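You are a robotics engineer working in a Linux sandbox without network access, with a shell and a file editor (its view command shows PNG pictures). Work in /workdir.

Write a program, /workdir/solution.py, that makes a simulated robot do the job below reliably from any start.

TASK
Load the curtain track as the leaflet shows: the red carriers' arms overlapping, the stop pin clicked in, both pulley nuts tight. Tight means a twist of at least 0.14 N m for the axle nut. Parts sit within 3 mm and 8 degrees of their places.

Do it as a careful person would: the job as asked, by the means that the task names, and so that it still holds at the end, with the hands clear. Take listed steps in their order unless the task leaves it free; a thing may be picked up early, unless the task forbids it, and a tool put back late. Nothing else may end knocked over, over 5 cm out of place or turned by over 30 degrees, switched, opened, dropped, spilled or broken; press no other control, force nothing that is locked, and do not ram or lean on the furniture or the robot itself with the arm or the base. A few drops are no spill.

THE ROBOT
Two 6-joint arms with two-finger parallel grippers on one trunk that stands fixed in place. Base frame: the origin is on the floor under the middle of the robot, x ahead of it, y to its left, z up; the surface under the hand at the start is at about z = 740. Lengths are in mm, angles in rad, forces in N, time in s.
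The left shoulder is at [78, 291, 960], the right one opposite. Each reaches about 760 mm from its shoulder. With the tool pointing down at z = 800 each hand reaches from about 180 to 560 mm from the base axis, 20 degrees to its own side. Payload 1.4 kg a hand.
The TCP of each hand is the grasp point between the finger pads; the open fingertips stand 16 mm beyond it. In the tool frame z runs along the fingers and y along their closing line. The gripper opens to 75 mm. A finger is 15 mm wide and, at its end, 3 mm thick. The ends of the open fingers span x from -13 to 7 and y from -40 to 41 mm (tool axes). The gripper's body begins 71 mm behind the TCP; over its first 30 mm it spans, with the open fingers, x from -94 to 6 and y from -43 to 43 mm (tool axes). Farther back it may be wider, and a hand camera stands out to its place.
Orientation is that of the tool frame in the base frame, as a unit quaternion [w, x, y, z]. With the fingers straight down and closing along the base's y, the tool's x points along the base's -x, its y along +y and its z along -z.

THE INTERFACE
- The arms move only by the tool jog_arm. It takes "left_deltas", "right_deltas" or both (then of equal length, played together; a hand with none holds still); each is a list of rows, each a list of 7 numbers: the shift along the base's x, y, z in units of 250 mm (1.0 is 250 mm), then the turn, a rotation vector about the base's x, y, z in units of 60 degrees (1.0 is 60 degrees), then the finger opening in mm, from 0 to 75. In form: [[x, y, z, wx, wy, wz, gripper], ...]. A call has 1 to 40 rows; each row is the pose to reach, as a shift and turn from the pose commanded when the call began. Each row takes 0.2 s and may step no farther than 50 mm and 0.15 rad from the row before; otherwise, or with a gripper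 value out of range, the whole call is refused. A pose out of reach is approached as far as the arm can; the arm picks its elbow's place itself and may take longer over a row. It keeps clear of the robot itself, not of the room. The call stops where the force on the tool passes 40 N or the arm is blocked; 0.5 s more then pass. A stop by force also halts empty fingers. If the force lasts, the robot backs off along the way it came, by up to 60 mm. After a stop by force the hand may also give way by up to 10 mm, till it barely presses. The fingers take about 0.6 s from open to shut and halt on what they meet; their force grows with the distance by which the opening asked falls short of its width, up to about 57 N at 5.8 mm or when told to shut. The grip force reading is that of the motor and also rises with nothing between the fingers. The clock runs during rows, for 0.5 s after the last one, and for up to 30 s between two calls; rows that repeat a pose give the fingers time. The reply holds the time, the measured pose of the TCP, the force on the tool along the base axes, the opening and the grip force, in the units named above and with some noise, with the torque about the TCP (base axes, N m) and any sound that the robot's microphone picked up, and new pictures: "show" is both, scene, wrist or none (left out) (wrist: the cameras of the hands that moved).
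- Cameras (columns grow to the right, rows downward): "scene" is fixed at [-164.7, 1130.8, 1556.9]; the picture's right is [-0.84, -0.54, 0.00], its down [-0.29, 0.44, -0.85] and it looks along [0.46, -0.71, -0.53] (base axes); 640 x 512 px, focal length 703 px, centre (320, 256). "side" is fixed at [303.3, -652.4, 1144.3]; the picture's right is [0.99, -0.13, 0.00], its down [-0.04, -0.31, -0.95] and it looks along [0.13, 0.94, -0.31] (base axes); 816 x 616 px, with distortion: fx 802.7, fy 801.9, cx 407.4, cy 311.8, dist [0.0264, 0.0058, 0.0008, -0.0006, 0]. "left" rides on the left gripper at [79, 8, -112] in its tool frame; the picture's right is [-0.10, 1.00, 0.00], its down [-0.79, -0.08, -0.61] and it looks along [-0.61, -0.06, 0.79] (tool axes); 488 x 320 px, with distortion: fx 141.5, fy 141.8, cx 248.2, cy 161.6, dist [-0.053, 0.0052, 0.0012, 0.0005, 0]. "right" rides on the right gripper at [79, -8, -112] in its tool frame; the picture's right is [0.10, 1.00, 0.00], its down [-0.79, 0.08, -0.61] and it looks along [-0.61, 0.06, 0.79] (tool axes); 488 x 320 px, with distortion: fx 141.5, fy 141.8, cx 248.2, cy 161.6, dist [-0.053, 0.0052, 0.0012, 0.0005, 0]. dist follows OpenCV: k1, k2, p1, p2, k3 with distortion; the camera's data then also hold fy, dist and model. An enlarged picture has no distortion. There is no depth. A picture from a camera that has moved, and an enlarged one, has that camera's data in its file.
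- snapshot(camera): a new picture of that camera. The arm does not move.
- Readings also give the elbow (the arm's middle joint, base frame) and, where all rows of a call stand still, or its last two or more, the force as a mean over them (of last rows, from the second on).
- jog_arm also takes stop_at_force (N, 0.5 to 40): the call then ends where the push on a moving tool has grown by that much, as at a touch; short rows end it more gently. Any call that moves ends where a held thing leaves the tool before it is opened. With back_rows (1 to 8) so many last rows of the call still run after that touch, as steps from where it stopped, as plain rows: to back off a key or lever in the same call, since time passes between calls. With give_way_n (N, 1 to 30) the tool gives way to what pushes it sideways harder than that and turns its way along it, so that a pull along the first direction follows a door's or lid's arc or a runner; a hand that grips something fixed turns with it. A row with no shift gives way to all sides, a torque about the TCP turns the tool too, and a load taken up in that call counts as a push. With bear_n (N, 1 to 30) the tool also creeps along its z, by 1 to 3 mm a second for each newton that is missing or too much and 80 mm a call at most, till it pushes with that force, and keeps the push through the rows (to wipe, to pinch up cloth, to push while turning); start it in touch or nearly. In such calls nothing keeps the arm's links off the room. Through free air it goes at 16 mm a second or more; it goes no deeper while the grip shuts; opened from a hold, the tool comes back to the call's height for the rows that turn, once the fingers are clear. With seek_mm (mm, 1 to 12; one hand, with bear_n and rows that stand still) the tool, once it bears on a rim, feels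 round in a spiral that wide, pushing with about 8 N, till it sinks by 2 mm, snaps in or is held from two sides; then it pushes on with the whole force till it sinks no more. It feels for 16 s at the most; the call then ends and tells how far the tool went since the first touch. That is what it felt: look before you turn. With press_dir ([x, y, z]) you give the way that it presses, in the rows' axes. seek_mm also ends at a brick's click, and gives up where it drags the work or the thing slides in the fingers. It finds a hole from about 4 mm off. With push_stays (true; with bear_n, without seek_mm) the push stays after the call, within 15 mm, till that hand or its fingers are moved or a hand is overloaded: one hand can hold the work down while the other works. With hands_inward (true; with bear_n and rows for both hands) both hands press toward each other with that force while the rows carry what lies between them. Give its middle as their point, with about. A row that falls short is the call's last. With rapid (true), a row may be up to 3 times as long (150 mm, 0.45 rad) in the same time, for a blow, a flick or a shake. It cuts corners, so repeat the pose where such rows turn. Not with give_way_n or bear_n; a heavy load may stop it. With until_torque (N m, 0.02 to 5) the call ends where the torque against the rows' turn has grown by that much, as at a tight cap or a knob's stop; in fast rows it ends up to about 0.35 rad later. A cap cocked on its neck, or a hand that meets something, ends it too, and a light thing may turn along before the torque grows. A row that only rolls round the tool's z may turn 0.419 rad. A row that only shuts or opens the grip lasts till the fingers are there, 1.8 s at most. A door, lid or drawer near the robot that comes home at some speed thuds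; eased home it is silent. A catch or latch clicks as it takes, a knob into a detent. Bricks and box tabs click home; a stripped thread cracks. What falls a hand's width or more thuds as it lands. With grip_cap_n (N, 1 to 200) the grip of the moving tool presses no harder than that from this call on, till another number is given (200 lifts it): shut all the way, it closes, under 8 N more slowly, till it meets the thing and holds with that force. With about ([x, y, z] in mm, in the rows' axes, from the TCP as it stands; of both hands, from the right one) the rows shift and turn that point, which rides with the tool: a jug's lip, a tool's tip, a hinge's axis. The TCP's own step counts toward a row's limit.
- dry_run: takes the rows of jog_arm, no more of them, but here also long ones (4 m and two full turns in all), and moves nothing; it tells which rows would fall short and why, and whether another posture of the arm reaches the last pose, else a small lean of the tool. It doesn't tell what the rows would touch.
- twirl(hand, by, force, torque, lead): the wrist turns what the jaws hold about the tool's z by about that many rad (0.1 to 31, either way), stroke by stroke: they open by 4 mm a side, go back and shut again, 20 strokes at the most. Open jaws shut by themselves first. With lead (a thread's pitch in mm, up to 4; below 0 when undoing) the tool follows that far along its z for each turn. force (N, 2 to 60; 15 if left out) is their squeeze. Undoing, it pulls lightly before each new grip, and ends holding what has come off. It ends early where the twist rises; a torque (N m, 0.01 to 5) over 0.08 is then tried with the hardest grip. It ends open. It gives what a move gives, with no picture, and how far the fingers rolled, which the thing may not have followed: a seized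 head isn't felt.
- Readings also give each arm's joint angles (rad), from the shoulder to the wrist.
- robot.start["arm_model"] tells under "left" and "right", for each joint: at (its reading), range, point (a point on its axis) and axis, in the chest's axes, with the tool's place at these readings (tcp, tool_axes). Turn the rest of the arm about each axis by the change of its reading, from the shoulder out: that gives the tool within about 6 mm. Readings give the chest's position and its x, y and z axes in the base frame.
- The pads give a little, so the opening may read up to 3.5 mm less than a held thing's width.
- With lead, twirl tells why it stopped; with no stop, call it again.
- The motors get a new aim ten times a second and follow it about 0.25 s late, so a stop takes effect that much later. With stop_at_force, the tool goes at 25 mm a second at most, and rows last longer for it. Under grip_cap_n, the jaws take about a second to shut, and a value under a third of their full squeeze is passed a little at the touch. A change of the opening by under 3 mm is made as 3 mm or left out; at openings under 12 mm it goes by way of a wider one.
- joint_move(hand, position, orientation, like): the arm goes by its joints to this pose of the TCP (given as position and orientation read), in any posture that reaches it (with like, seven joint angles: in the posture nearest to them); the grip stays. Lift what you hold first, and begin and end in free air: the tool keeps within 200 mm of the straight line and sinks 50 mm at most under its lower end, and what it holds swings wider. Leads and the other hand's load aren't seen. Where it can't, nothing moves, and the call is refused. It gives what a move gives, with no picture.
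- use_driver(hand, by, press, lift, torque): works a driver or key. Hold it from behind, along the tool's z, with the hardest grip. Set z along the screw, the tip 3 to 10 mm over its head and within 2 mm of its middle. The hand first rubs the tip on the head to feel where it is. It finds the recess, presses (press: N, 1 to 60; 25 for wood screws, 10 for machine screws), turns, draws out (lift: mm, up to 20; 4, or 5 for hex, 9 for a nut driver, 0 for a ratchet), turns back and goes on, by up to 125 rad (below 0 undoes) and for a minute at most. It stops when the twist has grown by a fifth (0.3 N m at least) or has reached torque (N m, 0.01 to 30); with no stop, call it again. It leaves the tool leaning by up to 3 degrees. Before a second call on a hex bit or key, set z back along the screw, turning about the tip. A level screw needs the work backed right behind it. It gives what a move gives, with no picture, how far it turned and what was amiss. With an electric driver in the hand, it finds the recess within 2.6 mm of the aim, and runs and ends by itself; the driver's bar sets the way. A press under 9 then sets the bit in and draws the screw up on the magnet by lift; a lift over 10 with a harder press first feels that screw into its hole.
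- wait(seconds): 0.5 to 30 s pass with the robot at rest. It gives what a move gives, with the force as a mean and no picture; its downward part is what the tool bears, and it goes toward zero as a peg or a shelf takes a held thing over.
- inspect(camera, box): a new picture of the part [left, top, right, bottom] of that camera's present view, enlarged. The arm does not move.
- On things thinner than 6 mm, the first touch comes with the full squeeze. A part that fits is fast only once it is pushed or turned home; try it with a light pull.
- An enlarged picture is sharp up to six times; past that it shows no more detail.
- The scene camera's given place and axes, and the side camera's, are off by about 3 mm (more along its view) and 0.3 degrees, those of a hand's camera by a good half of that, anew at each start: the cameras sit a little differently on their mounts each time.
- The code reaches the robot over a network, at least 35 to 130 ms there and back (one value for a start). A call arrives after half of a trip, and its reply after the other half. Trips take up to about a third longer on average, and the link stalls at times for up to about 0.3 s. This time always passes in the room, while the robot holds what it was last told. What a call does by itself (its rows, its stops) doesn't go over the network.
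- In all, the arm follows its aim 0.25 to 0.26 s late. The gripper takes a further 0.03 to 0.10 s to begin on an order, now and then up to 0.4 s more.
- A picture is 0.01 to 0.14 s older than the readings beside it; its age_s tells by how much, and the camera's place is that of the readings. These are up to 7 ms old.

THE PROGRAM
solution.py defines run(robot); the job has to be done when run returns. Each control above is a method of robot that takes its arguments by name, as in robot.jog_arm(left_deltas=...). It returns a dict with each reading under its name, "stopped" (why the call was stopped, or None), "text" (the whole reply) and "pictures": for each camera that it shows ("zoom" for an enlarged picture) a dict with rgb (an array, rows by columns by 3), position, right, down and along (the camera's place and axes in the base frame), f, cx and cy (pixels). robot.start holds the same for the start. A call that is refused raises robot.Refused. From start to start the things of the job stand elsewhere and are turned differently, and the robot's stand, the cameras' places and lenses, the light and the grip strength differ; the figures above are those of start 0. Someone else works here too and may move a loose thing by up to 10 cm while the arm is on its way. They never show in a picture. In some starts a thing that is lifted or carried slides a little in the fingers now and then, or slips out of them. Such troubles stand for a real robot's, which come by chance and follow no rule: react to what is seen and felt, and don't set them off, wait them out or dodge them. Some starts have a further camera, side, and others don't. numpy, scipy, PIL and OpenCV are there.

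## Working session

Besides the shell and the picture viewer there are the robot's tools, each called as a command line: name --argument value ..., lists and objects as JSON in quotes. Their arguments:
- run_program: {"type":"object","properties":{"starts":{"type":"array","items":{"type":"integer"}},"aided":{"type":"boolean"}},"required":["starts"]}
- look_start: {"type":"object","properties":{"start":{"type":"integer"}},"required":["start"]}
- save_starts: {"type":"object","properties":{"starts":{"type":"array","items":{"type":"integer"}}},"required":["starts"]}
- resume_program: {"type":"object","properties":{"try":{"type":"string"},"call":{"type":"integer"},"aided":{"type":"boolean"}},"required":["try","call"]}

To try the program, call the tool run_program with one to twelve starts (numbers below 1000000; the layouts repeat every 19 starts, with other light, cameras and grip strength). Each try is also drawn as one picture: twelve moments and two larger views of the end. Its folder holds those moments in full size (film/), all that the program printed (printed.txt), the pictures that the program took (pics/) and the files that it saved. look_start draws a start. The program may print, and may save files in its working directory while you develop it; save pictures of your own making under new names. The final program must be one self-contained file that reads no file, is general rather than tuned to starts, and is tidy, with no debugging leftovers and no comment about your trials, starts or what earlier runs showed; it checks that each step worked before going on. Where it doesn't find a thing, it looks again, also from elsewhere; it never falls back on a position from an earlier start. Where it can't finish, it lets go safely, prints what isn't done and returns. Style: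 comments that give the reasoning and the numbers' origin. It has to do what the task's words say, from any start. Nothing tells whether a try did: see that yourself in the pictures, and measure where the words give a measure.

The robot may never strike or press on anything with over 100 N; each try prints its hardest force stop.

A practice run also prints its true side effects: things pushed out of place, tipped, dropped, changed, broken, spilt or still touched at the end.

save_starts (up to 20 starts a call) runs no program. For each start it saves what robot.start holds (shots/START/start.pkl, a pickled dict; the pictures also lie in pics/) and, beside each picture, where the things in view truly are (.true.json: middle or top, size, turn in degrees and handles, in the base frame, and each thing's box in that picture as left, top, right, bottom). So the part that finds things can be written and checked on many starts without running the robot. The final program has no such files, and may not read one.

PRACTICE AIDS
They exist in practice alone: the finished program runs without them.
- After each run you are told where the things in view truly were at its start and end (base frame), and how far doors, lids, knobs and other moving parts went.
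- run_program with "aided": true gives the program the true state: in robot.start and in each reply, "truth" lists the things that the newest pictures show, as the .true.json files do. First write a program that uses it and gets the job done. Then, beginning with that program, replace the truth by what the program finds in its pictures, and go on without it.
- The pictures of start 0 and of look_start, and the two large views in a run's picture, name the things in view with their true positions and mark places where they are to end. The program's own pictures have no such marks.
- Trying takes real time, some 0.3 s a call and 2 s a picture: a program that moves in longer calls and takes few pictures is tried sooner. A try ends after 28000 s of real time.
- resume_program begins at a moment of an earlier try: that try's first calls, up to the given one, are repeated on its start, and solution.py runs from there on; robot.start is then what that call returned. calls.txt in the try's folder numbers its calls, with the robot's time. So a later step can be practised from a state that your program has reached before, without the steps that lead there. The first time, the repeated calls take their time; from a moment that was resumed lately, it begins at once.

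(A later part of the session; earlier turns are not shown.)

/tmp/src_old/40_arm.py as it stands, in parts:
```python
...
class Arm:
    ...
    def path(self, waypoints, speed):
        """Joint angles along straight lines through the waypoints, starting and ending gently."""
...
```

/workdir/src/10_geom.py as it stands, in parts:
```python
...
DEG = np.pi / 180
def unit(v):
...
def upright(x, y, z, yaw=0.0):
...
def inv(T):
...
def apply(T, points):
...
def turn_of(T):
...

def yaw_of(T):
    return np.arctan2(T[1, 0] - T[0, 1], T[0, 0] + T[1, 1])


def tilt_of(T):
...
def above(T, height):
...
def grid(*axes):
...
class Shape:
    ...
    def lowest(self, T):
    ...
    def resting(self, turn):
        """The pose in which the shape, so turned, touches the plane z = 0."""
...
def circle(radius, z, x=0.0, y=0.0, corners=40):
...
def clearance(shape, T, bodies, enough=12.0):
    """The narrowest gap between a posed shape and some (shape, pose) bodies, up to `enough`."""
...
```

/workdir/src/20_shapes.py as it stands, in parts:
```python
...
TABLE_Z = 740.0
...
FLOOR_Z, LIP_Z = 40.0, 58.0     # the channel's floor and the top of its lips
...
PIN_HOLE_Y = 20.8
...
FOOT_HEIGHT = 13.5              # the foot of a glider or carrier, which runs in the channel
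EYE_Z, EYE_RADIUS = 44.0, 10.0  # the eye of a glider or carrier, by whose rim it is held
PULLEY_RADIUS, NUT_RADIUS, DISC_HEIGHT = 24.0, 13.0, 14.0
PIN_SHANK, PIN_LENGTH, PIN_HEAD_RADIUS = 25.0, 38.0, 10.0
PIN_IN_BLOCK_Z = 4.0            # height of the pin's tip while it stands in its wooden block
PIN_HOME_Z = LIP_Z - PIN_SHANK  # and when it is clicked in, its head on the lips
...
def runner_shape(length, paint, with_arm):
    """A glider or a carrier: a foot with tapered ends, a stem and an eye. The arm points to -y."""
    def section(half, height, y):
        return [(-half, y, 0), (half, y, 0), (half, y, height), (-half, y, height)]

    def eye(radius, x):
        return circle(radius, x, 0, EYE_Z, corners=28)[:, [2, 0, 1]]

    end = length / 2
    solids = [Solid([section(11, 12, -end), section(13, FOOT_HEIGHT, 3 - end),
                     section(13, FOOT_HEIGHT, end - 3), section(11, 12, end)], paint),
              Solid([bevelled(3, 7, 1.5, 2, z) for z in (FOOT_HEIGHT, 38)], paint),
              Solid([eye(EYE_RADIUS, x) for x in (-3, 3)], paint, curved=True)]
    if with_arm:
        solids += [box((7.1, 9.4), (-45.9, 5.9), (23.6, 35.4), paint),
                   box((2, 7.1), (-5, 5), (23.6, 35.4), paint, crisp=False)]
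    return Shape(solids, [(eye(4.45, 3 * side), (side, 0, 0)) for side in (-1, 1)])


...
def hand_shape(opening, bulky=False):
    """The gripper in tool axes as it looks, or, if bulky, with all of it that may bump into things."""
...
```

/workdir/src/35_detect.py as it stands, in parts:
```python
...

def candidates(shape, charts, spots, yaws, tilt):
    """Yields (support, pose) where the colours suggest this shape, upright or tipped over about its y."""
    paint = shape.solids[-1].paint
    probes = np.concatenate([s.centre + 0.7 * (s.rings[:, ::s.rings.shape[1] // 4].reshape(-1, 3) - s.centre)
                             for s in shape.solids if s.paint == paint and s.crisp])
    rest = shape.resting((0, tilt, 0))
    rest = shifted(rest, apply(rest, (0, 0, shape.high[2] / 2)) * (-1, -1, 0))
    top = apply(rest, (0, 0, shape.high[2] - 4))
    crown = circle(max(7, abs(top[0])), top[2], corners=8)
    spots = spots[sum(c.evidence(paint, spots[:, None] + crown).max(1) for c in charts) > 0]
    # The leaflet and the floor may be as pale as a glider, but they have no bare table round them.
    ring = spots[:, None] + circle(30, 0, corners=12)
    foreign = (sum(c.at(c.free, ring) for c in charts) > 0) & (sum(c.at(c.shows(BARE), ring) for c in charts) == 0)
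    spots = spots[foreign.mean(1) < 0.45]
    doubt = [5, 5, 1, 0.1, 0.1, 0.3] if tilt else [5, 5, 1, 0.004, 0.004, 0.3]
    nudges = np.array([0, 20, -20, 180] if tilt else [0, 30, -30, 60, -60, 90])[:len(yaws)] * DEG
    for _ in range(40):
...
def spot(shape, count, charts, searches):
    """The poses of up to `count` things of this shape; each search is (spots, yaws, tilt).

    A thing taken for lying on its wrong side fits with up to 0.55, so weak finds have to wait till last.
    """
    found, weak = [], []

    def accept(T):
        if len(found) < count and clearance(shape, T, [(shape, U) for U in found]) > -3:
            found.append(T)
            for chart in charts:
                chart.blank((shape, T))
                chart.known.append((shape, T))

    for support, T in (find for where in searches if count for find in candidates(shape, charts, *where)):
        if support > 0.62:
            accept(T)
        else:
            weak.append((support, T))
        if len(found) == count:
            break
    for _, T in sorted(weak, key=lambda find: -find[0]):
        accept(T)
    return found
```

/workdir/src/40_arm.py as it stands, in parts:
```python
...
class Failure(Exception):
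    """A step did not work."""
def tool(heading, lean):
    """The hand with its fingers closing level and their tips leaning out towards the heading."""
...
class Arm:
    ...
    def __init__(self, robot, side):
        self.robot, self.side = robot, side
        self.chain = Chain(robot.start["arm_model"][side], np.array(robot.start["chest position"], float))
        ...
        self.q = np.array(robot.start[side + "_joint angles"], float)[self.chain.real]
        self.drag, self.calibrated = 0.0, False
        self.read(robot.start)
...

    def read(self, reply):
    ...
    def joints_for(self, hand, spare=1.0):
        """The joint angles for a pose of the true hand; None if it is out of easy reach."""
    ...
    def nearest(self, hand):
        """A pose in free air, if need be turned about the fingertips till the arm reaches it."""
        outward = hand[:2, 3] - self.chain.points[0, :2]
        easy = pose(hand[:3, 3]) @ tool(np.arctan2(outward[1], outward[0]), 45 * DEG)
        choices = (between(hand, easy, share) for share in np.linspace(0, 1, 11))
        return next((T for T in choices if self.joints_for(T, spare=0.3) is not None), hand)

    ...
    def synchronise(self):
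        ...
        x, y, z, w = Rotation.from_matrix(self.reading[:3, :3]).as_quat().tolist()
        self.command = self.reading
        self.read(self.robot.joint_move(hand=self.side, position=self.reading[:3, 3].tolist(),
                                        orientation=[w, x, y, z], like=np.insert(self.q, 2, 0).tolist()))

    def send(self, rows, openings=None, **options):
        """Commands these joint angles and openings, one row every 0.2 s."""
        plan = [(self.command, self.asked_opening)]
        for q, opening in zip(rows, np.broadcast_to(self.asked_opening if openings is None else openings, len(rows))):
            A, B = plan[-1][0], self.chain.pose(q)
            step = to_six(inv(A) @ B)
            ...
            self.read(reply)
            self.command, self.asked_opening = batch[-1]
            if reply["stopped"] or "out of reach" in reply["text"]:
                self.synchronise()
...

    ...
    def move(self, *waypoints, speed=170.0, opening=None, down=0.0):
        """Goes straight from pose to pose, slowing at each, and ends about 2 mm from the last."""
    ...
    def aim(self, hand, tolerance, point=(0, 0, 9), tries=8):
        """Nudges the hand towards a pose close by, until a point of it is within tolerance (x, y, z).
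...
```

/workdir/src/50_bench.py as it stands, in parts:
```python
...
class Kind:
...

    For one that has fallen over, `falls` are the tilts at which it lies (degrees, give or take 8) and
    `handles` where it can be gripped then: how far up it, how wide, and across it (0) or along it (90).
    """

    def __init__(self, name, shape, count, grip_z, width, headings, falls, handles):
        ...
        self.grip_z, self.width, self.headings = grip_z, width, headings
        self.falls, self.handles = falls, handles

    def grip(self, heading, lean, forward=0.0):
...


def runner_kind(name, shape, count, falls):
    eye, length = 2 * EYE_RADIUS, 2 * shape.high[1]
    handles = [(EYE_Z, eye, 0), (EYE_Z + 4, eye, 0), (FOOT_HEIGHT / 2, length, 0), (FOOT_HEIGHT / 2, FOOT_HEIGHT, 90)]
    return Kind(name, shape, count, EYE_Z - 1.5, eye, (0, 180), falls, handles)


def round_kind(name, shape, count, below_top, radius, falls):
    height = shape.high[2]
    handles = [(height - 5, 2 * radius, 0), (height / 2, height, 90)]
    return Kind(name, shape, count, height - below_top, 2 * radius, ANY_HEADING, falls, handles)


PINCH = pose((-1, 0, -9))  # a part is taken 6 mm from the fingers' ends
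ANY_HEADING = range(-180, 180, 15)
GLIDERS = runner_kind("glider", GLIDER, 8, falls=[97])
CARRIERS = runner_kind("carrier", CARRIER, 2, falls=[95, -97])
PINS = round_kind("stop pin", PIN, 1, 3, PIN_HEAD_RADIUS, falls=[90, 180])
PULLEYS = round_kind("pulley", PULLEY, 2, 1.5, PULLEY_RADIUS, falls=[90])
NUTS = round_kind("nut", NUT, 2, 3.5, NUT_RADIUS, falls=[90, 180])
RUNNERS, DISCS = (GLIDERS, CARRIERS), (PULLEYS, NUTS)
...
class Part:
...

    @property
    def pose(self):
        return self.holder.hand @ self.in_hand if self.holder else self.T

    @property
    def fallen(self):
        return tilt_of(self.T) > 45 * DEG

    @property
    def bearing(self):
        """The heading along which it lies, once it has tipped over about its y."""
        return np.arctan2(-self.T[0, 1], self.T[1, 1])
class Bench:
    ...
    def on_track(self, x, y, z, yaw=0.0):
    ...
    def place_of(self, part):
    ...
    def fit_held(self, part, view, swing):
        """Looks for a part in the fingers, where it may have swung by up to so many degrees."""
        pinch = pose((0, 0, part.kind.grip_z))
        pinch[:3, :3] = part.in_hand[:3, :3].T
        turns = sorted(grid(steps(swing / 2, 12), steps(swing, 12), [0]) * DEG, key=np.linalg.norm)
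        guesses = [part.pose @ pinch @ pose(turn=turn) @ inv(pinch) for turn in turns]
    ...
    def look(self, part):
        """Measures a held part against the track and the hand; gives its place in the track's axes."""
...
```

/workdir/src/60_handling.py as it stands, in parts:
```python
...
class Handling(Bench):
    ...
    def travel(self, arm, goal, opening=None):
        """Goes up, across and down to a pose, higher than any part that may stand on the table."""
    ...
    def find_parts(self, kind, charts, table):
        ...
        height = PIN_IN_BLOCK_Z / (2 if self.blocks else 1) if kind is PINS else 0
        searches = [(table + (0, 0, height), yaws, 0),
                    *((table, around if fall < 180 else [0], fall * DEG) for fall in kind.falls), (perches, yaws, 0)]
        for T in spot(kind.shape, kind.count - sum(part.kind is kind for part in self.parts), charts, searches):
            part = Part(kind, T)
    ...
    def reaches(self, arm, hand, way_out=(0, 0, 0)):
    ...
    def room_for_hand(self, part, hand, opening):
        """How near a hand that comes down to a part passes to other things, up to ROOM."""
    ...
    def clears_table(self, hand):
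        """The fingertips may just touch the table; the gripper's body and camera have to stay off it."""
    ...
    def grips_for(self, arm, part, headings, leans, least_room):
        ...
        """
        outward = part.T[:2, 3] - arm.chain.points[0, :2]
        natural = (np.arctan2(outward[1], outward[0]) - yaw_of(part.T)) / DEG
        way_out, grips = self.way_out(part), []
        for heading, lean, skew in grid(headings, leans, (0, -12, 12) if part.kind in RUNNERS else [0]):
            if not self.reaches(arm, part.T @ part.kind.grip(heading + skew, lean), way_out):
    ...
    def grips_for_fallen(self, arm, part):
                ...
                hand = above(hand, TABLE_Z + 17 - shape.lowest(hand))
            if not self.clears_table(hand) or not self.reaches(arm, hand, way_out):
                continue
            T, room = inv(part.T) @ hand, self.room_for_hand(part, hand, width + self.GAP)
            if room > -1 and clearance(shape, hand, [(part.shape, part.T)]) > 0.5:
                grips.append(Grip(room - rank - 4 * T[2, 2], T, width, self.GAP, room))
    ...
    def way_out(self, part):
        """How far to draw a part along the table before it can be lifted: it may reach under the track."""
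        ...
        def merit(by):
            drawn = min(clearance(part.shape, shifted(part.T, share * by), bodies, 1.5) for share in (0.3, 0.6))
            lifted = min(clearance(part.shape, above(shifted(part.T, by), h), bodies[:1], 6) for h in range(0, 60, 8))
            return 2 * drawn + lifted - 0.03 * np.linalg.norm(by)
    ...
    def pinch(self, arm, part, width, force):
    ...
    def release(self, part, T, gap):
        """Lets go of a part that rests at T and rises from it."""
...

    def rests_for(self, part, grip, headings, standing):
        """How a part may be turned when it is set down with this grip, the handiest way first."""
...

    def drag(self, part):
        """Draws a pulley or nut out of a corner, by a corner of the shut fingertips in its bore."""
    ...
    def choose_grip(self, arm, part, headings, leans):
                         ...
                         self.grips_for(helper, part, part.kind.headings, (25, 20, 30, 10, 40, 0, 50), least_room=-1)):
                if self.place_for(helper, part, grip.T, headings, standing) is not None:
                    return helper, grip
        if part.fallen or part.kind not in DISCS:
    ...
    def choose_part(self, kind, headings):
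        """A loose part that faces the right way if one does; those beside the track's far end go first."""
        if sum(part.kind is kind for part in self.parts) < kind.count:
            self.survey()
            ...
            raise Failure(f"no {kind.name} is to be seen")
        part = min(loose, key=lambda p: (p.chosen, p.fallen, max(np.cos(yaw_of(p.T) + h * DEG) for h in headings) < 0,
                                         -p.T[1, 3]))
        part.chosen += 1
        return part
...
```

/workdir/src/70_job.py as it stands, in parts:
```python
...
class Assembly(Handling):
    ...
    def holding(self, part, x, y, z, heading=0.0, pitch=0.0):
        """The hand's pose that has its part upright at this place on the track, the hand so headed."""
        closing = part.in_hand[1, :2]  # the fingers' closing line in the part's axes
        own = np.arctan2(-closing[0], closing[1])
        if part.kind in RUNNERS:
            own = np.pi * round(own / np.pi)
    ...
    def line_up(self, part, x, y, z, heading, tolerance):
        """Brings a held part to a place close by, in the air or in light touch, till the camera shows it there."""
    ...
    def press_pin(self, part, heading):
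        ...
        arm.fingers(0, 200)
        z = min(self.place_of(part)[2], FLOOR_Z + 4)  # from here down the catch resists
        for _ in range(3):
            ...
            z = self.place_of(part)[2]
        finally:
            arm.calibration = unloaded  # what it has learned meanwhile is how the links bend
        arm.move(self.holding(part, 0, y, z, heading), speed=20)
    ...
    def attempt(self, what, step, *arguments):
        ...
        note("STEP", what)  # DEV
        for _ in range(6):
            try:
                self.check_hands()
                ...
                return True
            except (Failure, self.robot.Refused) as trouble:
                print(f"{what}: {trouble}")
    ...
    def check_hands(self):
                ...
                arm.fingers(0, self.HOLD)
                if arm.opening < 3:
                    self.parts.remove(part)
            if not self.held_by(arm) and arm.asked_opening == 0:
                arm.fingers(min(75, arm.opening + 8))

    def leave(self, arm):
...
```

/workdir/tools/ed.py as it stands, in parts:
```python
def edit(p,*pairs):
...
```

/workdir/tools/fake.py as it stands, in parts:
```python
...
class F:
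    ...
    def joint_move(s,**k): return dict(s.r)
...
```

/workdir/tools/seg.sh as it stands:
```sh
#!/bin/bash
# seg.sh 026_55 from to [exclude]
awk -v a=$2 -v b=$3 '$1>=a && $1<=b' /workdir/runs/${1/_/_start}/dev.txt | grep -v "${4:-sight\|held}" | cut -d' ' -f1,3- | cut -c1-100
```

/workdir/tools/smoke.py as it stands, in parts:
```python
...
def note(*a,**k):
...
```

View /workdir/pics/m.png

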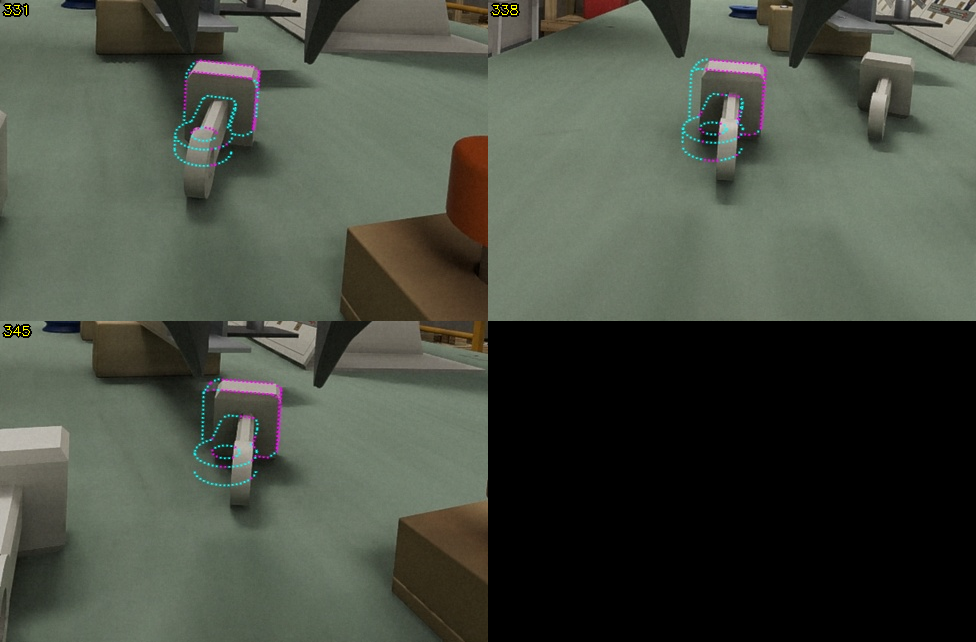

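```bash
cd /workdir && tools/seg.sh 034_65 378 398 "sight" | cut -c1-120; echo; tools/seg.sh 034_71 612 630 "sight" | cut -c1-120; echo;  tools/seg.sh 034_71 1126 1300 "sight\|held\|move\|aim" | cut -c1-120 | awk '!($2=="spot" && $NF<0.45)' | head -70
```

```text
378   aim 2 [-0.4 0.0 0.1] [-0.8 -0.5 0.9] 
380 held [-0.1 -0.1 0.1 -0.2 -0.1 0.2] 0.83 89 #142
380 AT [0.5 282.8 40.7] [0.0 -1.8] -0.21 
381   fingers 26.50 26.00 
382   move 5 [-0.0 -0.1 -0.8] [0.2 -0.4 -0.5] 
383   move 3 [1.1 -0.7 1.1] [-2.3 -0.2 0.9] 
385 part [0.4 -0.3 0.1 0.0 0.0 -0.1] 0.87 111 #144
385 FINAL 282.90 [0.4 -0.5 40.1] 
385 STEP runner 4 (a glider) 
387 TAKE left glider [607.1 8.9 740.0] -21.21 4.05 16.00 5.39 
388   move 11 [-2.2 2.8 0.4] [-3.0 2.5 0.4] 
390 part [24.7 -1.3 -0.0 0.0 -0.0 12.6] 0.77 73 #146
390 FAILURE the left arm cannot follow its path 
392 TAKE left glider [630.5 -2.0 740.0] -8.39 5.41 16.00 6.00 
393   move 4 [0.3 0.2 -0.9] [-3.1 3.0 -0.3] 
395 part [-0.7 0.6 -0.1 0.0 -0.0 -0.1] 0.89 86 #148
396   move 2 [-0.6 0.5 -1.4] [1.6 -1.4 -0.2] 
397   move 4 [-0.2 0.5 1.8] [0.5 0.0 0.0] 

613   move 16 [0.4 -0.1 1.4] [-0.5 0.1 -0.9] 
615 spot 5 [577.1 25.4 780.2] -2.28 0.00 0.03 0.60 0.82 
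615 spot 4 [647.2 -27.2 740.0] 77.49 0.00 0.00 0.88 0.34 
615 spot 4 [613.5 11.8 740.1] -43.16 0.00 0.04 0.66 0.54 
615 spot 4 [661.0 -16.1 739.7] -79.86 0.00 0.00 0.66 0.20 
615 spot 4 [639.2 21.3 740.2] -131.58 0.00 0.01 0.59 0.38 
615 spot 4 [630.8 -0.8 739.8] 78.75 0.00 0.04 0.53 0.22 
615 spot 4 [668.3 11.3 754.8] -118.14 97.00 97.90 0.94 0.17 
615 spot 4 [657.3 7.6 754.5] 165.43 97.00 102.13 0.91 0.31 
615 spot 4 [653.6 -7.3 754.6] 163.57 97.00 101.94 0.88 0.33 
615 spot 4 [608.4 16.6 754.5] -7.15 97.00 96.29 0.84 0.28 
615 spot 4 [690.4 -46.6 754.6] 157.00 97.00 97.11 0.75 0.42 
615 spot 4 [663.8 40.4 754.6] -165.30 97.00 97.27 0.66 0.25 
615 spot 4 [609.9 11.1 754.6] -33.18 97.00 98.10 0.62 0.35 
615 spot 4 [648.9 -18.3 754.5] -74.04 97.00 99.47 0.62 0.36 
615 spot 4 [651.7 -8.3 754.3] -77.04 97.00 100.91 0.62 0.34 
615 spot 4 [624.3 43.3 754.6] -116.81 97.00 97.89 0.53 0.42 
615 spot 4 [657.5 -13.4 754.6] -61.16 97.00 102.23 0.53 0.44 
615 TAKE left carrier [577.1 25.4 780.0] -2.28 5.49 16.00 6.00 
616   move 17 [-0.6 1.4 0.9] [-2.4 1.6 0.8] 
618 part [-0.0 0.2 0.1 0.0 0.1 0.1] 0.84 260 #232
619   move 2 [-0.5 1.2 -1.5] [1.4 -0.6 0.7] 
620   move 4 [0.3 0.8 0.9] [0.1 0.0 0.3] 
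622 part [-0.1 -0.1 0.1 0.1 0.0 0.0] 0.80 340 #234
622   aim 0 [-0.0 1.0 1.4] [0.1 0.0 0.3] 
623   fingers 0 19.00 
624   move 10 [-0.4 1.2 -0.5] [-1.1 0.8 -0.2] 
624   aim 0 [-0.5 1.1 -0.6] [-1.1 0.8 -0.2] 
624 FAILURE the left arm cannot follow its path 
626   fingers 0 19.00 
629 held [0.2 0.3 0.4 0.4 0.2 0.6] 0.86 295 #236
629 AT [-3.8 -66.9 39.3] [0.6 -0.3] -1.35 
630   move 3 [-1.9 0.8 -8.2] [-3.3 2.0 -0.4] 

1126 INJECT stop pin [11.4 -67.2 87.9] 
1128   fingers 0 0.00 
1128 FAILURE slip 
1131   fingers 8.00 8.00 
1150 spot 8 [510.5 5.5 750.2] 36.29 90.00 91.75 2.42 0.60 
1150 spot 8 [549.4 -4.7 750.1] 115.39 90.00 90.74 2.33 0.45 
1150 spot 8 [559.0 45.3 749.8] -136.37 90.00 91.33 2.33 0.53 
1150 TAKE left stop pin [510.5 5.5 750.2] 36.29 4.85 16.00 6.00 
1153 part [0.9 -3.7 0.8 -7.6 -0.5 -0.0] 0.49 97 #457
1153 FAILURE a stop pin is no longer where it was 
1176 spot 8 [549.6 -4.7 750.1] 115.89 90.00 91.21 2.83 0.51 
1176 spot 8 [514.3 1.3 750.1] 45.67 90.00 91.75 2.75 0.76 
1176 TAKE left stop pin [514.3 1.3 750.1] 45.67 4.92 16.00 6.00 
1179 part [0.3 -0.9 0.4 -1.3 -0.1 0.1] 0.93 102 #465
1183 part [0.3 -1.1 0.3 -0.0 -0.4 -0.2] 0.78 155 #467
1185   fingers 0 37.20 
1188 AT [-63.2 -47.2 78.3] [39.0 41.6] 46.94 
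1188 SET DOWN [499.8 13.2 749.4] 90.01 91.29 [0.7 0.8 1.8 -0.2 2.0 0.5] 
1191 AT [-81.6 -33.0 29.8] [-0.2 57.0] -88.77 
1194   fingers 53.20 53.60 
1195 TAKE left stop pin [501.3 15.1 750.8] 90.45 8.91 16.00 6.00 
1199 part [1.5 -2.0 -3.8 -1.2 0.7 -0.1] 0.90 65 #473
1203 part [-0.5 0.7 2.2 0.6 -0.7 -0.3] 0.77 86 #475
1205   fingers 0 18.60 
1208 AT [-77.6 -36.3 78.5] [-2.0 57.0] -87.65 
1208 SET DOWN [474.8 38.2 740.0] -89.42 0.00 [0.3 0.9 1.6 0.4 0.9 2.0] 
1212 AT [-106.3 -6.9 19.8] [-0.0 -0.3] -89.17 
1215   fingers 36.00 35.70 
1216 TAKE right stop pin [475.4 39.3 740.0] -89.17 5.87 16.00 6.00 
1221 part [1.0 -0.9 -0.2 -0.0 0.0 7.0] 0.83 71 #481
1225 part [1.0 -0.8 -0.6 0.0 0.0 4.0] 0.73 120 #483
1227   fingers 0 18.60 
1230 AT [-105.4 -10.3 69.1] [-0.6 1.2] -77.59 
1234 AT [4.8 16.7 75.2] [-0.9 0.6] -63.91 
1241 AT [-1.2 14.8 60.9] [-0.8 0.7] -63.07 
1249 AT [0.9 14.8 63.9] [-0.9 0.7] -63.94 
1257 AT [0.4 18.7 55.2] [0.6 -0.1] -64.48 
1260 AT [0.0 17.8 47.1] [0.1 -0.1] -63.71 
1261   fingers 0 18.20 
1264 AT [1.0 19.2 46.3] [-0.2 -0.1] -63.52 
1267 AT [1.0 19.5 45.2] [-0.1 -0.2] -63.45 
1270 AT [-0.8 17.4 39.7] [0.9 0.5] -63.65 
1273 AT [-0.6 17.6 39.6] [0.8 -0.1] -63.36 
1276 AT [-0.6 17.8 39.6] [0.6 -0.2] -63.26 
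1279 AT [-0.4 18.2 39.6] [0.7 0.2] -63.13 
1282 AT [-0.0 19.2 39.6] [0.7 0.6] -63.03 
1285 AT [1.1 22.4 40.2] [0.4 0.1] -63.02 
1288 AT [2.9 30.0 38.0] [-1.9 -2.1] -62.04 
1289 TEXT stops so far: 1 | stopped in row 5 (right hand): the arm was blocked; the commanded pose i
1290 TEXT stops so far: 1 
1290 FAILURE the right arm was stopped: stopped in row 5 (right hand): the arm was blocked; the comm
1291 TEXT stops so far: 1 
1292 TEXT stops so far: 1 
1293 TEXT stops so far: 1 
1293   fingers 0 18.60 
1294 TEXT stops so far: 1 
1294   fingers 0 18.20 
1295 TEXT stops so far: 1 
1296 TEXT stops so far: 1 
1297 TEXT stops so far: 1 
1298 TEXT stops so far: 1 
1299 TEXT stops so far: 1 
1300 TEXT stops so far: 1 
```

```bash
cd /workdir && tools/seg.sh 034_71 1257 1290 "held\|sight" | cut -c1-120; grep "FINAL" runs/034_start71/dev.txt | tail -3; tools/seg.sh 034_71 1290 1425 "held\|sight\|TEXT stops so far: . $\|aim\|move" | cut -c1-120 | head -60
```

```text
1257 AT [0.4 18.7 55.2] [0.6 -0.1] -64.48 
1258   move 3 [0.4 -0.5 0.2] [1.0 1.1 1.1] 
1260 AT [0.0 17.8 47.1] [0.1 -0.1] -63.71 
1261   fingers 0 18.20 
1262   move 2 [0.0 -0.3 2.3] [-2.7 -2.2 -0.3] 
1262   aim 0 [0.2 -0.2 2.3] [-2.7 -2.2 -0.3] 
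1264 AT [1.0 19.2 46.3] [-0.2 -0.1] -63.52 
1265   move 3 [0.9 -1.0 3.9] [0.5 -0.1 0.1] 
1267 AT [1.0 19.5 45.2] [-0.1 -0.2] -63.45 
1268   move 2 [-0.7 -3.0 -5.3] [-0.8 -0.5 3.0] 
1270 AT [-0.8 17.4 39.7] [0.9 0.5] -63.65 
1271   move 3 [-0.5 -2.9 -0.3] [0.3 -1.4 9.6] 
1273 AT [-0.6 17.6 39.6] [0.8 -0.1] -63.36 
1274   move 3 [-0.5 -3.3 -0.4] [-0.9 -2.8 15.6] 
1276 AT [-0.6 17.8 39.6] [0.6 -0.2] -63.26 
1277   move 2 [-0.5 -2.9 -0.4] [-1.7 -2.5 16.2] 
1279 AT [-0.4 18.2 39.6] [0.7 0.2] -63.13 
1280   move 3 [-1.5 -2.3 -1.0] [-2.6 -2.3 19.3] 
1282 AT [-0.0 19.2 39.6] [0.7 0.6] -63.03 
1283   move 3 [-0.5 -0.1 -2.5] [-1.9 -0.6 21.7] 
1285 AT [1.1 22.4 40.2] [0.4 0.1] -63.02 
1286   move 2 [2.3 4.6 -5.4] [-1.2 0.6 24.2] 
1288 AT [2.9 30.0 38.0] [-1.9 -2.1] -62.04 
1289 TEXT stops so far: 1 | stopped in row 5 (right hand): the arm was blocked; the commanded pose i
1290 TEXT stops so far: 1 
1290 FAILURE the right arm was stopped: stopped in row 5 (right hand): the arm was blocked; the comm
888 961s FINAL 101.40 [0.0 0.2 40.0] 
993 1104s FINAL 70.70 [-0.0 -1.2 40.0] 
1110 1257s FINAL 40.00 [0.1 -0.6 40.0] 
1290 FAILURE the right arm was stopped: stopped in row 5 (right hand): the arm was blocked; the comm
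1293   fingers 0 18.60 
1294   fingers 0 18.20 
1305 AT [3.1 30.2 42.7] [-2.8 0.2] -62.78 
1315 AT [3.0 29.7 43.1] [-2.6 -0.2] -62.91 
1325 AT [3.0 29.4 42.6] [-2.9 0.1] -62.89 
1328 AT [2.8 29.3 42.8] [-2.0 -1.0] -62.06 
1339 AT [3.0 28.9 42.0] [-1.9 1.0] -63.22 
1349 AT [2.9 28.8 42.1] [-1.8 0.9] -62.99 
1359 AT [2.7 28.8 41.9] [-1.5 -0.1] -62.24 
1362 AT [2.7 28.8 42.0] [-1.9 -1.4] -62.03 
1373 AT [2.5 28.5 41.9] [-1.5 -0.7] -62.25 
1383 AT [2.5 28.1 41.9] [-1.7 0.6] -62.91 
1393 AT [2.4 27.4 43.4] [-1.2 0.6] -62.35 
1396 AT [2.3 27.6 43.7] [-1.0 -1.4] -61.88 
1399 AT [2.3 27.6 44.0] [-1.2 -1.6] -61.90 
1402 AT [2.3 27.9 44.1] [-1.3 -2.6] -61.99 
1405 AT [1.9 29.1 43.6] [-3.0 -2.5] -63.61 
1408 AT [16.4 23.6 55.6] [-4.3 -5.2] -72.43 
1409 TEXT heard: snap | stops so far: 1 
1412 AT [16.0 14.8 66.5] [-2.9 -1.8] 62.20 
1415 STEP clearing the left hand 
1418   fingers 0 19.00 
1418 STEP clearing the right hand 
1421   fingers 0 19.00 
1422   fingers 26.50 27.00 
1425 Traceback (most recent call last):
1425 END real 1820 cpu 395 
```

```bash
cd /workdir && for d in runs/028_start* runs/029_start*; do echo -n "${d#runs/} "; awk '/STEP stop pin/{f=1} /STEP runners/{f=0} f' $d/dev.txt | awk '/fingers 0/{n++} n>=2 && $3=="AT" && $6+0<48 && $6+0>30 {gsub(/[\[\]]/,""); printf "(%s,%.1f,%s) ", $4,$5-20.8,$6} /snap/{printf "SNAP "}'; echo; done
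```

```text
028_start57 (0.9,-1.3,46.7) (-0.0,-0.4,45.6) (0.2,0.0,45.5) (0.1,-0.1,42.4) (0.2,0.2,41.2) (0.2,0.4,40.5) SNAP (0.2,0.8,32.9) 
028_start58 (-0.1,-0.6,45.2) (0.1,-0.3,45.1) (0.2,-0.1,44.7) (0.2,0.1,41.4) (0.3,0.6,35.1) 
028_start60 (-0.2,-1.3,45.8) (-0.2,-1.0,45.8) (0.0,-0.5,45.6) (0.1,-0.3,41.9) (0.2,0.1,40.5) (0.2,0.1,39.8) SNAP (0.1,0.4,33.0) 
028_start62 (-0.2,-1.1,46.2) (-0.1,-0.9,46.2) (-0.1,-0.7,46.2) (-0.0,-0.5,42.2) (0.1,-0.2,41.3) (0.1,0.1,40.1) SNAP (0.1,0.7,33.0) 
028_start63 (-0.5,-1.1,43.4) (0.7,-1.6,41.4) (-0.3,-2.7,39.6) (-0.2,-2.9,39.6) (-0.2,-2.8,39.6) (-0.1,-2.5,39.7) (-0.2,-2.5,39.6) (1.4,1.6,39.3) SNAP (1.1,4.0,33.1) 
028_start65 (-0.3,0.0,45.8) (-0.1,0.0,45.8) (-0.0,0.2,45.6) (0.1,0.4,41.9) (0.4,0.4,40.6) (0.3,0.6,39.9) SNAP (-0.3,1.4,32.8) 
028_start66 (-0.2,-1.1,46.8) (-0.1,-0.8,46.7) (-0.1,-0.8,46.7) (-0.0,-0.4,42.1) (0.1,0.0,40.9) (0.2,0.2,40.4) SNAP (0.1,0.8,32.8) 
028_start67 (-0.2,-0.8,45.5) (0.0,-0.4,45.4) (0.1,-0.2,45.4) (0.1,-0.2,42.7) (0.2,0.2,41.1) (0.2,0.2,40.6) SNAP (0.2,0.5,32.9) 
028_start71 (-0.3,-1.6,47.3) (-0.3,-1.3,47.1) (-0.3,-1.2,42.6) (-0.3,-1.0,41.9) (-0.1,-0.5,40.7) SNAP (0.0,0.1,32.9) 
028_start72 (-0.1,-0.8,47.1) (-0.1,-0.8,47.1) (-0.1,-0.7,47.0) (0.1,-0.4,41.9) (0.1,-0.1,40.2) SNAP (0.2,0.4,32.9) 
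028_start73 (-0.0,-0.5,47.4) (0.1,-0.2,42.0) (0.1,0.0,41.3) (0.2,0.3,37.9) SNAP (0.1,0.6,32.9) 
028_start75 (-0.5,-1.2,44.5) (0.1,-2.4,42.3) (-0.0,-0.5,44.4) (0.1,-0.5,44.4) (0.1,-0.2,43.7) (0.1,-0.1,41.9) (0.2,0.1,40.4) SNAP (0.2,0.8,32.9) 
029_start58 (-0.1,-0.6,46.3) (0.0,-0.4,46.3) (0.1,-0.1,43.2) (0.2,0.1,41.5) (0.2,0.1,39.8) SNAP (0.3,0.5,32.9) 
029_start72 (-0.0,-0.4,43.8) (0.0,-0.4,43.9) (0.1,-0.3,43.8) (0.1,0.0,41.9) (0.2,0.3,40.4) SNAP (0.2,0.5,33.6) 
029_start75 (-0.5,-1.2,43.6) (-0.3,-1.2,43.9) (-0.3,-1.4,42.8) (-0.1,-0.8,41.4) (0.0,-0.2,40.5) SNAP (0.0,0.4,32.9) 
029_start78 (-0.7,-1.3,42.5) (-0.2,-0.8,43.1) (-0.2,-0.9,42.9) (-0.0,-0.7,42.1) (0.1,-0.1,41.2) (0.2,0.1,40.2) SNAP (0.1,0.7,33.0) 
029_start80 (-0.3,-1.7,44.3) (-0.3,-1.5,44.3) (-0.3,-1.4,44.3) (-0.0,-0.9,41.8) (0.1,-0.4,40.5) SNAP (0.0,0.0,33.5) 
029_start83 (-0.5,-4.6,46.5) (-0.3,-1.5,46.0) (-0.2,-1.3,45.9) (-0.1,-1.0,45.8) (0.1,-0.6,41.7) (0.3,-0.1,41.3) (0.3,0.2,40.3) SNAP (0.3,0.7,33.2) 
029_start87 (-0.1,-0.7,45.6) (0.0,-0.4,45.6) (0.1,-0.1,45.5) (0.1,0.0,41.9) (0.2,0.2,39.9) (0.2,0.2,39.7) SNAP (0.2,0.6,32.8) 
029_start88 (-0.3,-1.1,43.8) (-0.2,-0.9,43.8) (-0.1,-0.5,43.7) (0.1,-0.1,41.2) (0.2,0.1,41.0) (0.2,0.5,36.7) SNAP (0.2,0.8,33.0) 
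029_start89 
029_start93 (-0.4,-1.3,44.8) (-0.3,-0.5,44.6) (-0.3,-0.5,43.2) (-0.0,-0.3,41.2) (0.2,0.2,40.0) SNAP (0.5,0.7,32.8) 
```

```bash
cd /workdir && cp -r src /tmp/src_034 && cat > /tmp/e1.py <<'EOF'
import sys; sys.path.insert(0,'tools')
from ed import edit
edit('src/50_bench.py',
('''    For one that has fallen over, `falls` are the tilts at which it lies (degrees, give or take 8) and
    `handles` where it can be gripped then: how far up it, how wide, and across it (0) or along it (90).
''','''    For one that has fallen over, `falls` are the turns by which it may lie (degrees, give or take 8) and
    `handles` where it can be gripped then: how far up it, along which of its axes, and how wide it is there.
'''),
('''        self.falls, self.handles = falls, handles
''','''        self.falls, self.handles = np.array(falls) * DEG, handles
'''),
('''    eye, length = 2 * EYE_RADIUS, 2 * shape.high[1]
    handles = [(EYE_Z, eye, 0), (EYE_Z + 4, eye, 0), (FOOT_HEIGHT / 2, length, 0), (FOOT_HEIGHT / 2, FOOT_HEIGHT, 90)]
''','''    eye, foot = 2 * EYE_RADIUS, shape.solids[0]
    handles = [(EYE_Z, 1, eye), (EYE_Z + 4, 1, eye), (EYE_Z, 0, EYE_THICKNESS)]
    handles += [(FOOT_HEIGHT / 2, axis, size) for axis, size in enumerate(foot.high - foot.low)]
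'''),
('''[(height - 5, 2 * radius, 0), (height / 2, height, 90)]''','''[(height - 5, 1, 2 * radius), (height / 2, 2, height)]'''),
('falls=[97])','falls=[(0, 97, 0), (97, 0, 0)])'),
('falls=[95, -97])','falls=[(0, 95, 0), (0, -97, 0), (-103, 0, 0)])'),
('PIN_HEAD_RADIUS, falls=[90, 180])','PIN_HEAD_RADIUS, falls=[(0, 90, 0), (0, 180, 0)])'),
('falls=[90])','falls=[(0, 90, 0)])'),
('NUT_RADIUS, falls=[90, 180])','NUT_RADIUS, falls=[(0, 90, 0), (0, 180, 0)])'),
('''    @property
    def bearing(self):
        """The heading along which it lies, once it has tipped over about its y."""
        return np.arctan2(-self.T[0, 1], self.T[1, 1])
''','''    @property
    def perched(self):
        return self.shape.lowest(self.T) > TABLE_Z + 10

    def settled(self):
        """Its pose once it is let go on the table and has rocked to the nearest tilt at which it can rest."""
        tilt, lying = tilt_of(self.pose), np.linalg.norm(self.kind.falls[0])
        rest = np.clip(tilt, lying - 7 * DEG, lying + 7 * DEG) if tilt > 45 * DEG else 0
        rock = pose(turn=unit(np.cross(self.pose[:3, 2], (0, 0, 1))) * (tilt - rest))
        return upright(*self.pose[:2, 3], TABLE_Z) @ self.shape.resting(turn_of(rock @ self.pose))
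'''),
('''        pinch = pose((0, 0, part.kind.grip_z))
        pinch[:3, :3] = part.in_hand[:3, :3].T
''','''        pinch = pose((0, 0, part.kind.grip_z), -turn_of(part.in_hand))
'''))
edit('src/20_shapes.py',
('''EYE_Z, EYE_RADIUS = 44.0, 10.0  # the eye of a glider or carrier, by whose rim it is held
''','''EYE_Z, EYE_RADIUS = 44.0, 10.0  # the eye of a glider or carrier, by whose rim it is held
EYE_THICKNESS = 6.0
'''),
('''    def eye(radius, x):
        return circle(radius, x, 0, EYE_Z, corners=28)[:, [2, 0, 1]]''','''    def eye(radius, side):
        return circle(radius, side * EYE_THICKNESS / 2, 0, EYE_Z, corners=28)[:, [2, 0, 1]]'''),
('[eye(EYE_RADIUS, x) for x in (-3, 3)]','[eye(EYE_RADIUS, side) for side in (-1, 1)]'),
('eye(4.45, 3 * side)','eye(4.45, side)'))
edit('src/35_detect.py',
('''def candidates(shape, charts, spots, yaws, tilt):
    """Yields (support, pose) where the colours suggest this shape, upright or tipped over about its y."""
    paint = shape.solids[-1].paint
''','''def candidates(shape, charts, spots, yaws, fall=(0, 0, 0)):
    """Yields (support, pose) where the colours suggest this shape, upright or tipped over by the turn `fall`."""
    paint, tilt = shape.solids[-1].paint, np.linalg.norm(fall)
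'''),
('shape.resting((0, tilt, 0))','shape.resting(fall)'),
('max(7, abs(top[0]))','max(7, np.linalg.norm(top[:2]))'),
('each search is (spots, yaws, tilt)','each search is (spots, yaws, fall)'))
edit('src/60_handling.py',
('''        searches = [(table + (0, 0, height), yaws, 0),
                    *((table, around if fall < 180 else [0], fall * DEG) for fall in kind.falls), (perches, yaws, 0)]
''','''        fallen = [(table, around if np.linalg.norm(fall) < 3 else [0], fall) for fall in kind.falls]
        searches = [(table + (0, 0, height), yaws), *fallen, (perches, yaws)]
'''),
('''        way_out, grips = self.way_out(part), []
        for (rank, (z, width, way))''','''            if not self.clears_table(hand) or not self.reaches(arm, hand, way_out):''','''        way_out, body, grips = self.way_out(part), [(part.shape, part.T)], []
        level = [(z, part.T[:3, axis], width) for z, axis, width in part.kind.handles if abs(part.T[2, axis]) < 0.5]
        for (rank, (z, closing, width)), side, lean in product(enumerate(level), (-90, 90), range(-29, 50, 7)):
            shape, heading = hand_shape(round(width + self.GAP), True), heading_of(closing) + side * DEG
            hand = pose(apply(part.T, (0, 0, z))) @ tool(heading, lean * DEG) @ PINCH
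            hand = above(hand, max(0, TABLE_Z + 0.5 - shape.lowest(hand)))
            if width == FOOT_HEIGHT:  # one finger has to stay above the stem
                hand = next((T for T in (above(hand, h) for h in range(20)) if clearance(shape, T, body) > 1), hand)
'''),
('clearance(shape, hand, [(part.shape, part.T)]) > 0.5','clearance(shape, hand, body) > 0.5'),
('''        outward = part.T[:2, 3] - arm.chain.points[0, :2]
        natural = (np.arctan2(outward[1], outward[0]) - yaw_of(part.T)) / DEG
''','''        natural = (heading_of(part.T[:3, 3] - arm.chain.points[0]) - yaw_of(part.T)) / DEG
'''),
('for h in range(0, 60, 8))','for h in range(8, 60, 8))'),
('    def rests_for(','    def drag(','''    def ways_to_stand(self, part, grip, headings):
        """How a part may be turned when it is stood on the table with this grip, the handiest way first."""
        closing = grip[:3, 1]
        if abs(closing[2]) > 0.5:
            return []
        if part.kind not in RUNNERS:  # a round part is turned as suits the hand
            headings = [heading_of(closing) / DEG - 90]
        # Let go, a part rocks upright from up to about 44 degrees; the pin does not.
        tilts = (0, 10, -10, 20, -20, 28, -28) if part.fallen and part.kind is not PINS else [0]
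        return [upright(0, 0, 0, (turn - heading) * DEG) @ part.shape.resting(closing * (1, 1, 0) * tilt * DEG)
                for tilt, turn, heading in grid(tilts, (0, 20, -20, 45, -45, 90, -90, 115, -115), headings)]

    def ways_to_lie(self, part):
        """A fallen part is laid on its side and across, since to the sides a hand can lean farthest."""
        if tilt_of(part.T) > 135 * DEG:
            sides = [part.shape.resting((0, tilt * DEG, 0)) for tilt in (95, -95, 105, -105)]
        else:
            sides = [part.shape.resting(turn_of(upright(0, 0, 0, -heading_of(part.T[:3, 2])) @ part.T))]
        return [upright(0, 0, 0, turn * DEG) @ side for side in sides for turn in (90, -90) if part.fallen]

    def place_for(self, arm, part, grip, ways):
        """The handiest place before the track, well clear of all else, to set a part down in one of these ways."""
        bodies = self.bodies(but=[part])
        spots = sorted(grid(np.arange(-180, -70, 25), np.arange(-60, 480, 25)),
                       key=lambda xy: np.linalg.norm(xy - self.place_of(part)[:2]))
        ways = [way for way in ways if self.clears_table(above(way @ grip, TABLE_Z))]
        for T in (self.on_track(*xy, 0) @ way for way in ways for xy in spots):
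            if (clearance(part.shape, T, bodies, 20) >= 20 and self.reaches(arm, T @ grip)
                    and self.room_for_hand(part, T @ grip, part.kind.width + self.GAP) >= self.ROOM):
                return T
        return None

    def set_down(self, part, headings):
        """Stands a held part on the table; if that cannot be, it is laid down, or put down as it hangs."""
        arm, grip = part.holder, inv(part.in_hand)
        hanging = part.shape.resting(turn_of(tool(0, 25 * DEG) @ part.in_hand))
        T = self.place_for(arm, part, grip, [*self.ways_to_stand(part, grip, headings), *self.ways_to_lie(part), hanging])
        if T is None:
            raise Failure(f"there is no place to set the {part.kind.name} down")
        note("SET DOWN", T[:3, 3], yaw_of(T) / DEG, tilt_of(T) / DEG, arm.joints_for(T @ inv(part.in_hand)))  # DEV
        self.travel(arm, above(T, 20) @ grip)
        self.look(part)
        arm.aim(above(T, 20) @ inv(part.in_hand), (2, 2, 3), part.in_hand[:3, 3], tries=4)
        arm.move(above(T, -2) @ inv(part.in_hand), speed=30)
        self.release(part, part.settled(), self.GAP)

'''),
('''                if self.place_for(helper, part, grip.T, headings, standing) is not None:
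''','''                ways = self.ways_to_stand(part, grip.T, headings) if standing else self.ways_to_lie(part)
                if self.place_for(helper, part, grip.T, ways) is not None:
'''),
('''        """A loose part that faces the right way if one does; those beside the track's far end go first."""
''','''        """The loose part to go for next.

        One that has fallen onto the track is in the way and goes first; then those that face the right
        way, from the track's far end. One that has given trouble waits till the others have had a turn.
        """
        def order(part):
            facing = max(np.cos(yaw_of(part.T) + heading * DEG) for heading in headings) > 0
            return not part.perched, part.chosen, part.fallen, not facing, -part.T[1, 3]

'''),
('''        part = min(loose, key=lambda p: (p.chosen''','''        part.chosen += 1''','''        part = min(loose, key=order)
'''))
edit('src/10_geom.py',
('''def yaw_of(T):''','''def heading_of(v):
    return np.arctan2(v[1], v[0])


def yaw_of(T):'''))
edit('src/40_arm.py',
('''        outward = hand[:2, 3] - self.chain.points[0, :2]
        easy = pose(hand[:3, 3]) @ tool(np.arctan2(outward[1], outward[0]), 45 * DEG)
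''','''        easy = pose(hand[:3, 3]) @ tool(heading_of(hand[:3, 3] - self.chain.points[0]), 45 * DEG)
'''),
('''        self.drag, self.calibrated = 0.0, False''','''        self.drag, self.calibrated, self.in_step = 0.0, False, False'''),
('''        self.command = self.reading
        self.read(self.robot.joint_move''','''    def send(''','''        self.command = self.reading
        try:
            self.read(self.robot.joint_move(hand=self.side, position=self.reading[:3, 3].tolist(),
                                            orientation=[w, x, y, z], like=np.insert(self.q, 2, 0).tolist()))
            self.in_step = True
        except self.robot.Refused:  # as with a joint at its end; the reading has to do for one more move
            self.in_step = False

'''),
('''if reply["stopped"] or "out of reach" in reply["text"]:''','''if reply["stopped"] or "out of reach" in reply["text"] or not self.in_step:'''))
edit('src/70_job.py',
('''        closing = part.in_hand[1, :2]  # the fingers' closing line in the part's axes
        own = np.arctan2(-closing[0], closing[1])
''','''        own = heading_of(part.in_hand[1, :3]) - np.pi / 2  # from the fingers' closing line in the part's axes
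'''),
('''        z = min(self.place_of(part)[2], FLOOR_Z + 4)  # from here down''','''        finally:
            arm.calibration = unloaded''','''        if self.place_of(part)[2] > FLOOR_Z - 2:
            self.line_up(part, 0, y, FLOOR_Z + 4, heading, tolerance=1.2)  # from here down the catch resists
            arm.move(self.holding(part, 0, y, FLOOR_Z + 1, heading), speed=20)
        *tip, z = self.look(part)
        unloaded = copy.deepcopy(arm.calibration)
        try:
            for force in range(4, 36, 4):  # the catch takes up to about 25 N; calls stop at 40
                if z > FLOOR_Z - 2 and np.linalg.norm(np.subtract(tip, (0, PIN_HOLE_Y))) > 2.1:
                    raise Failure("the pin stands beside its hole")  # the hole is 2 mm wider a side than the tip
                arm.move(self.holding(part, 0, y, z - 1, heading), speed=20, down=force)
                *tip, z = self.look(part)
                if z < PIN_HOME_Z + 1.5 and ("snap" in arm.heard or force > 25):
                    break
'''),
('''            except (Failure, self.robot.Refused) as trouble:''','''            except (Failure, self.robot.Refused, ValueError) as trouble:  # the last is a fit that ran away'''),
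('''        for _ in range(6):
            try:''','''        for _ in range(8):
            try:'''),
('''                if arm.opening < 3:
                    self.parts.remove(part)
''','''                if arm.opening < 3:
                    part.T, part.holder = part.pose, None
                    if part.place is None:
                        self.parts.remove(part)
'''))
EOF
python /tmp/e1.py && python build.py && python tools/smoke.py 026_start40 27 | tail -20; cat /tmp/f2.py; cat /tmp/r.py
```

```text
24 46s spot 7 [582.9 -137.5 740.3] -1.32 0.00 0.00 2.69 0.34 
24 46s spot 7 [647.8 314.6 740.1] -0.31 0.00 0.01 2.69 0.27 
24 46s spot 7 [649.1 302.6 740.2] 0.47 0.00 0.01 2.50 0.28 
24 46s spot 7 [316.2 370.1 740.0] 0.01 0.00 0.01 2.38 0.12 
24 46s spot 7 [585.6 -120.8 740.0] 3.18 0.00 0.00 2.31 0.30 
24 46s spot 7 [588.2 -138.2 740.1] 2.12 0.00 0.00 2.25 0.30 
24 46s spot 7 [314.1 78.1 739.8] -1.54 0.00 0.00 2.12 0.23 
24 46s spot 7 [370.5 474.1 739.3] 4.53 0.00 0.01 2.00 0.72 
24 46s TAKE left glider [501.7 163.1 740.0] -6.26 5.78 16.00 6.00 
27 59s part [-0.4 -0.4 0.2 -0.0 0.1 1.4] 0.84 168 #10
28 61s STEP clearing the left hand 
28 61s END real 23 cpu 24 
import sys;sys.path.insert(0,'/workdir/tools')
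import fake
from fake import *
rng=np.random.default_rng(int(sys.argv[1]))
_t=Handling.take
def tk(s,part,arm,g):
    H=part.T@g.T;print(' T%s%d/w%d'%(arm.side[0],np.arcsin(-H[2,0])/DEG,g.width),end='');_t(s,part,arm,g)
Handling.take=tk
def po(s,part,*a): fake._po(s,part,*a)
Handling.set_down=po
_r=Handling.release
def rl(s,part,*a):
    print(' D%d/t%d'%(np.arcsin(-part.holder.hand[2,0])/DEG,tilt_of(part.pose)/DEG),end='');Q.append((part.holder.side,part.holder.q));_r(s,part,*a)
Handling.release=rl
Q=[]
for i in range(int(sys.argv[2])):
    n=rng.integers(19);r=F(n);b=r.job=Assembly(r);b0=bench(n);b.track=b0.track;r.what='x';b.begin()
    K=[GLIDERS,GLIDERS,CARRIERS,CARRIERS,PINS,NUTS,GLIDERS,PULLEYS][i%8]
    b.parts=[p for p in b0.parts if (p.kind not in RUNNERS or (K is CARRIERS and p.kind is GLIDERS and p.T[1,3]<70))]
    for _ in range(999):
        T=upright(rng.uniform(380,590),rng.uniform(-140,60) if K is PINS else rng.uniform(-80,330),740,rng.uniform(-3.14,3.14))@K.shape.resting((0,(rng.choice(K.falls)+(rng.choice([-6,6]) if K not in DISCS else 0))*DEG,0))
        if clearance(K.shape,T,b.bodies())>3: break
    p=Part(K,T);b.parts.append(p);b.choose_part=lambda *a:p;t=time.time()
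    print(K.name,T[:2,3].round(),'tip',round(np.arctan2(T[1,2],T[0,2])/DEG),round(tilt_of(T)/DEG),end=':')
    try:
        hs={GLIDERS:(0,180),CARRIERS:[(0,),(180,)][i%2]}.get(K,ANY_HEADING)
        b.fetch(b.right if K is PINS else b.left,K,hs,[50] if K is PINS else 38+np.array([0,-4,4]) if K in RUNNERS else [38])
    except Failure as e: print(' FAIL',e,end='')
    print(' cpu %.0f'%(time.time()-t),[w[1] for w in r.worst][:8],flush=True)
pickle.dump(Q,open('/tmp/Q%s.pkl'%sys.argv[1],'wb'))

def run(robot):
    import pickle
    job = Assembly(robot)
    job.attempt("b", job.begin); job.survey()
    rng = np.random.default_rng(int(robot.start["left_position"][1] * 10))
    low = lambda shape, T: apply(T, shape.skeleton)[:, 2].min()
    G = [p for p in job.parts if p.kind is GLIDERS]
    todo = [(p, ax) for p, ax in zip(G[:3], "yyy")] + list(zip([p for p in job.parts if p.kind is CARRIERS], "yy"))
    todo += [(next(p for p in job.parts if p.kind is k), a) for k, a in ((PINS, "y"), (NUTS, "y"), (PULLEYS, "y"))]
    for part, ax in todo:
        try:
            job.check_hands()
            arm = job.left if part.T[1, 3] > 0 else job.right
            grips = job.grips_for(arm, part, part.kind.headings, (45, 35, 25), 2)
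            if not grips: continue
            job.take(part, arm, grips[0]); job.look(part)
            for i in range(6000):
                a = rng.uniform(62, 75) * rng.choice([-1, 1]) * DEG
                if part.kind in DISCS: a *= 1.15
                R = tool(0, np.arctan2(-part.in_hand[0, 2], -part.in_hand[2, 2]))
                R = upright(rng.uniform(400, 540), rng.uniform(-120, 450), 0, rng.uniform(-3.14, 3.14)) @ pose(turn=(a * (ax == "x"), a * (ax == "y"), 0)) @ R
                H = above(R, TABLE_Z + (70 if ax == "-" else 12) - low(part.shape, R @ part.in_hand))
                hs = hand_shape(round(part.kind.width + 20), True)
                if low(hs, H) > TABLE_Z + 12 and job.reaches(arm, H) and clearance(part.shape, H @ part.in_hand, job.bodies(but=[part]), 25) >= 25 and clearance(hs, H, job.bodies(but=[part])) > 10: break
            else:
                job.set_down(part, part.kind.headings); continue
            job.travel(arm, H)
            note("DROP", part.kind.name, ax, a / DEG, part.pose[:3, 3])
            job.release(part, part.pose, 20)
            arm.move(above(arm.hand, 40))
        except (Failure, robot.Refused) as e: note("FAILURE", e)
    job.parts = []
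    todo = job.plan()[1:12]
    for step in todo:
        if not job.attempt(*step): print("NOT DONE", step[0])
    for p in [p for p in job.parts if p.fallen and p.kind in DISCS]:
        for q in job.parts: q.chosen = 0 if q is p else 9
        job.attempt("disc", lambda: job.set_down(job.fetch(job.left, p.kind, ANY_HEADING, [38]), ANY_HEADING))
    for arm in job.arms: job.attempt("x", job.leave, arm)
```

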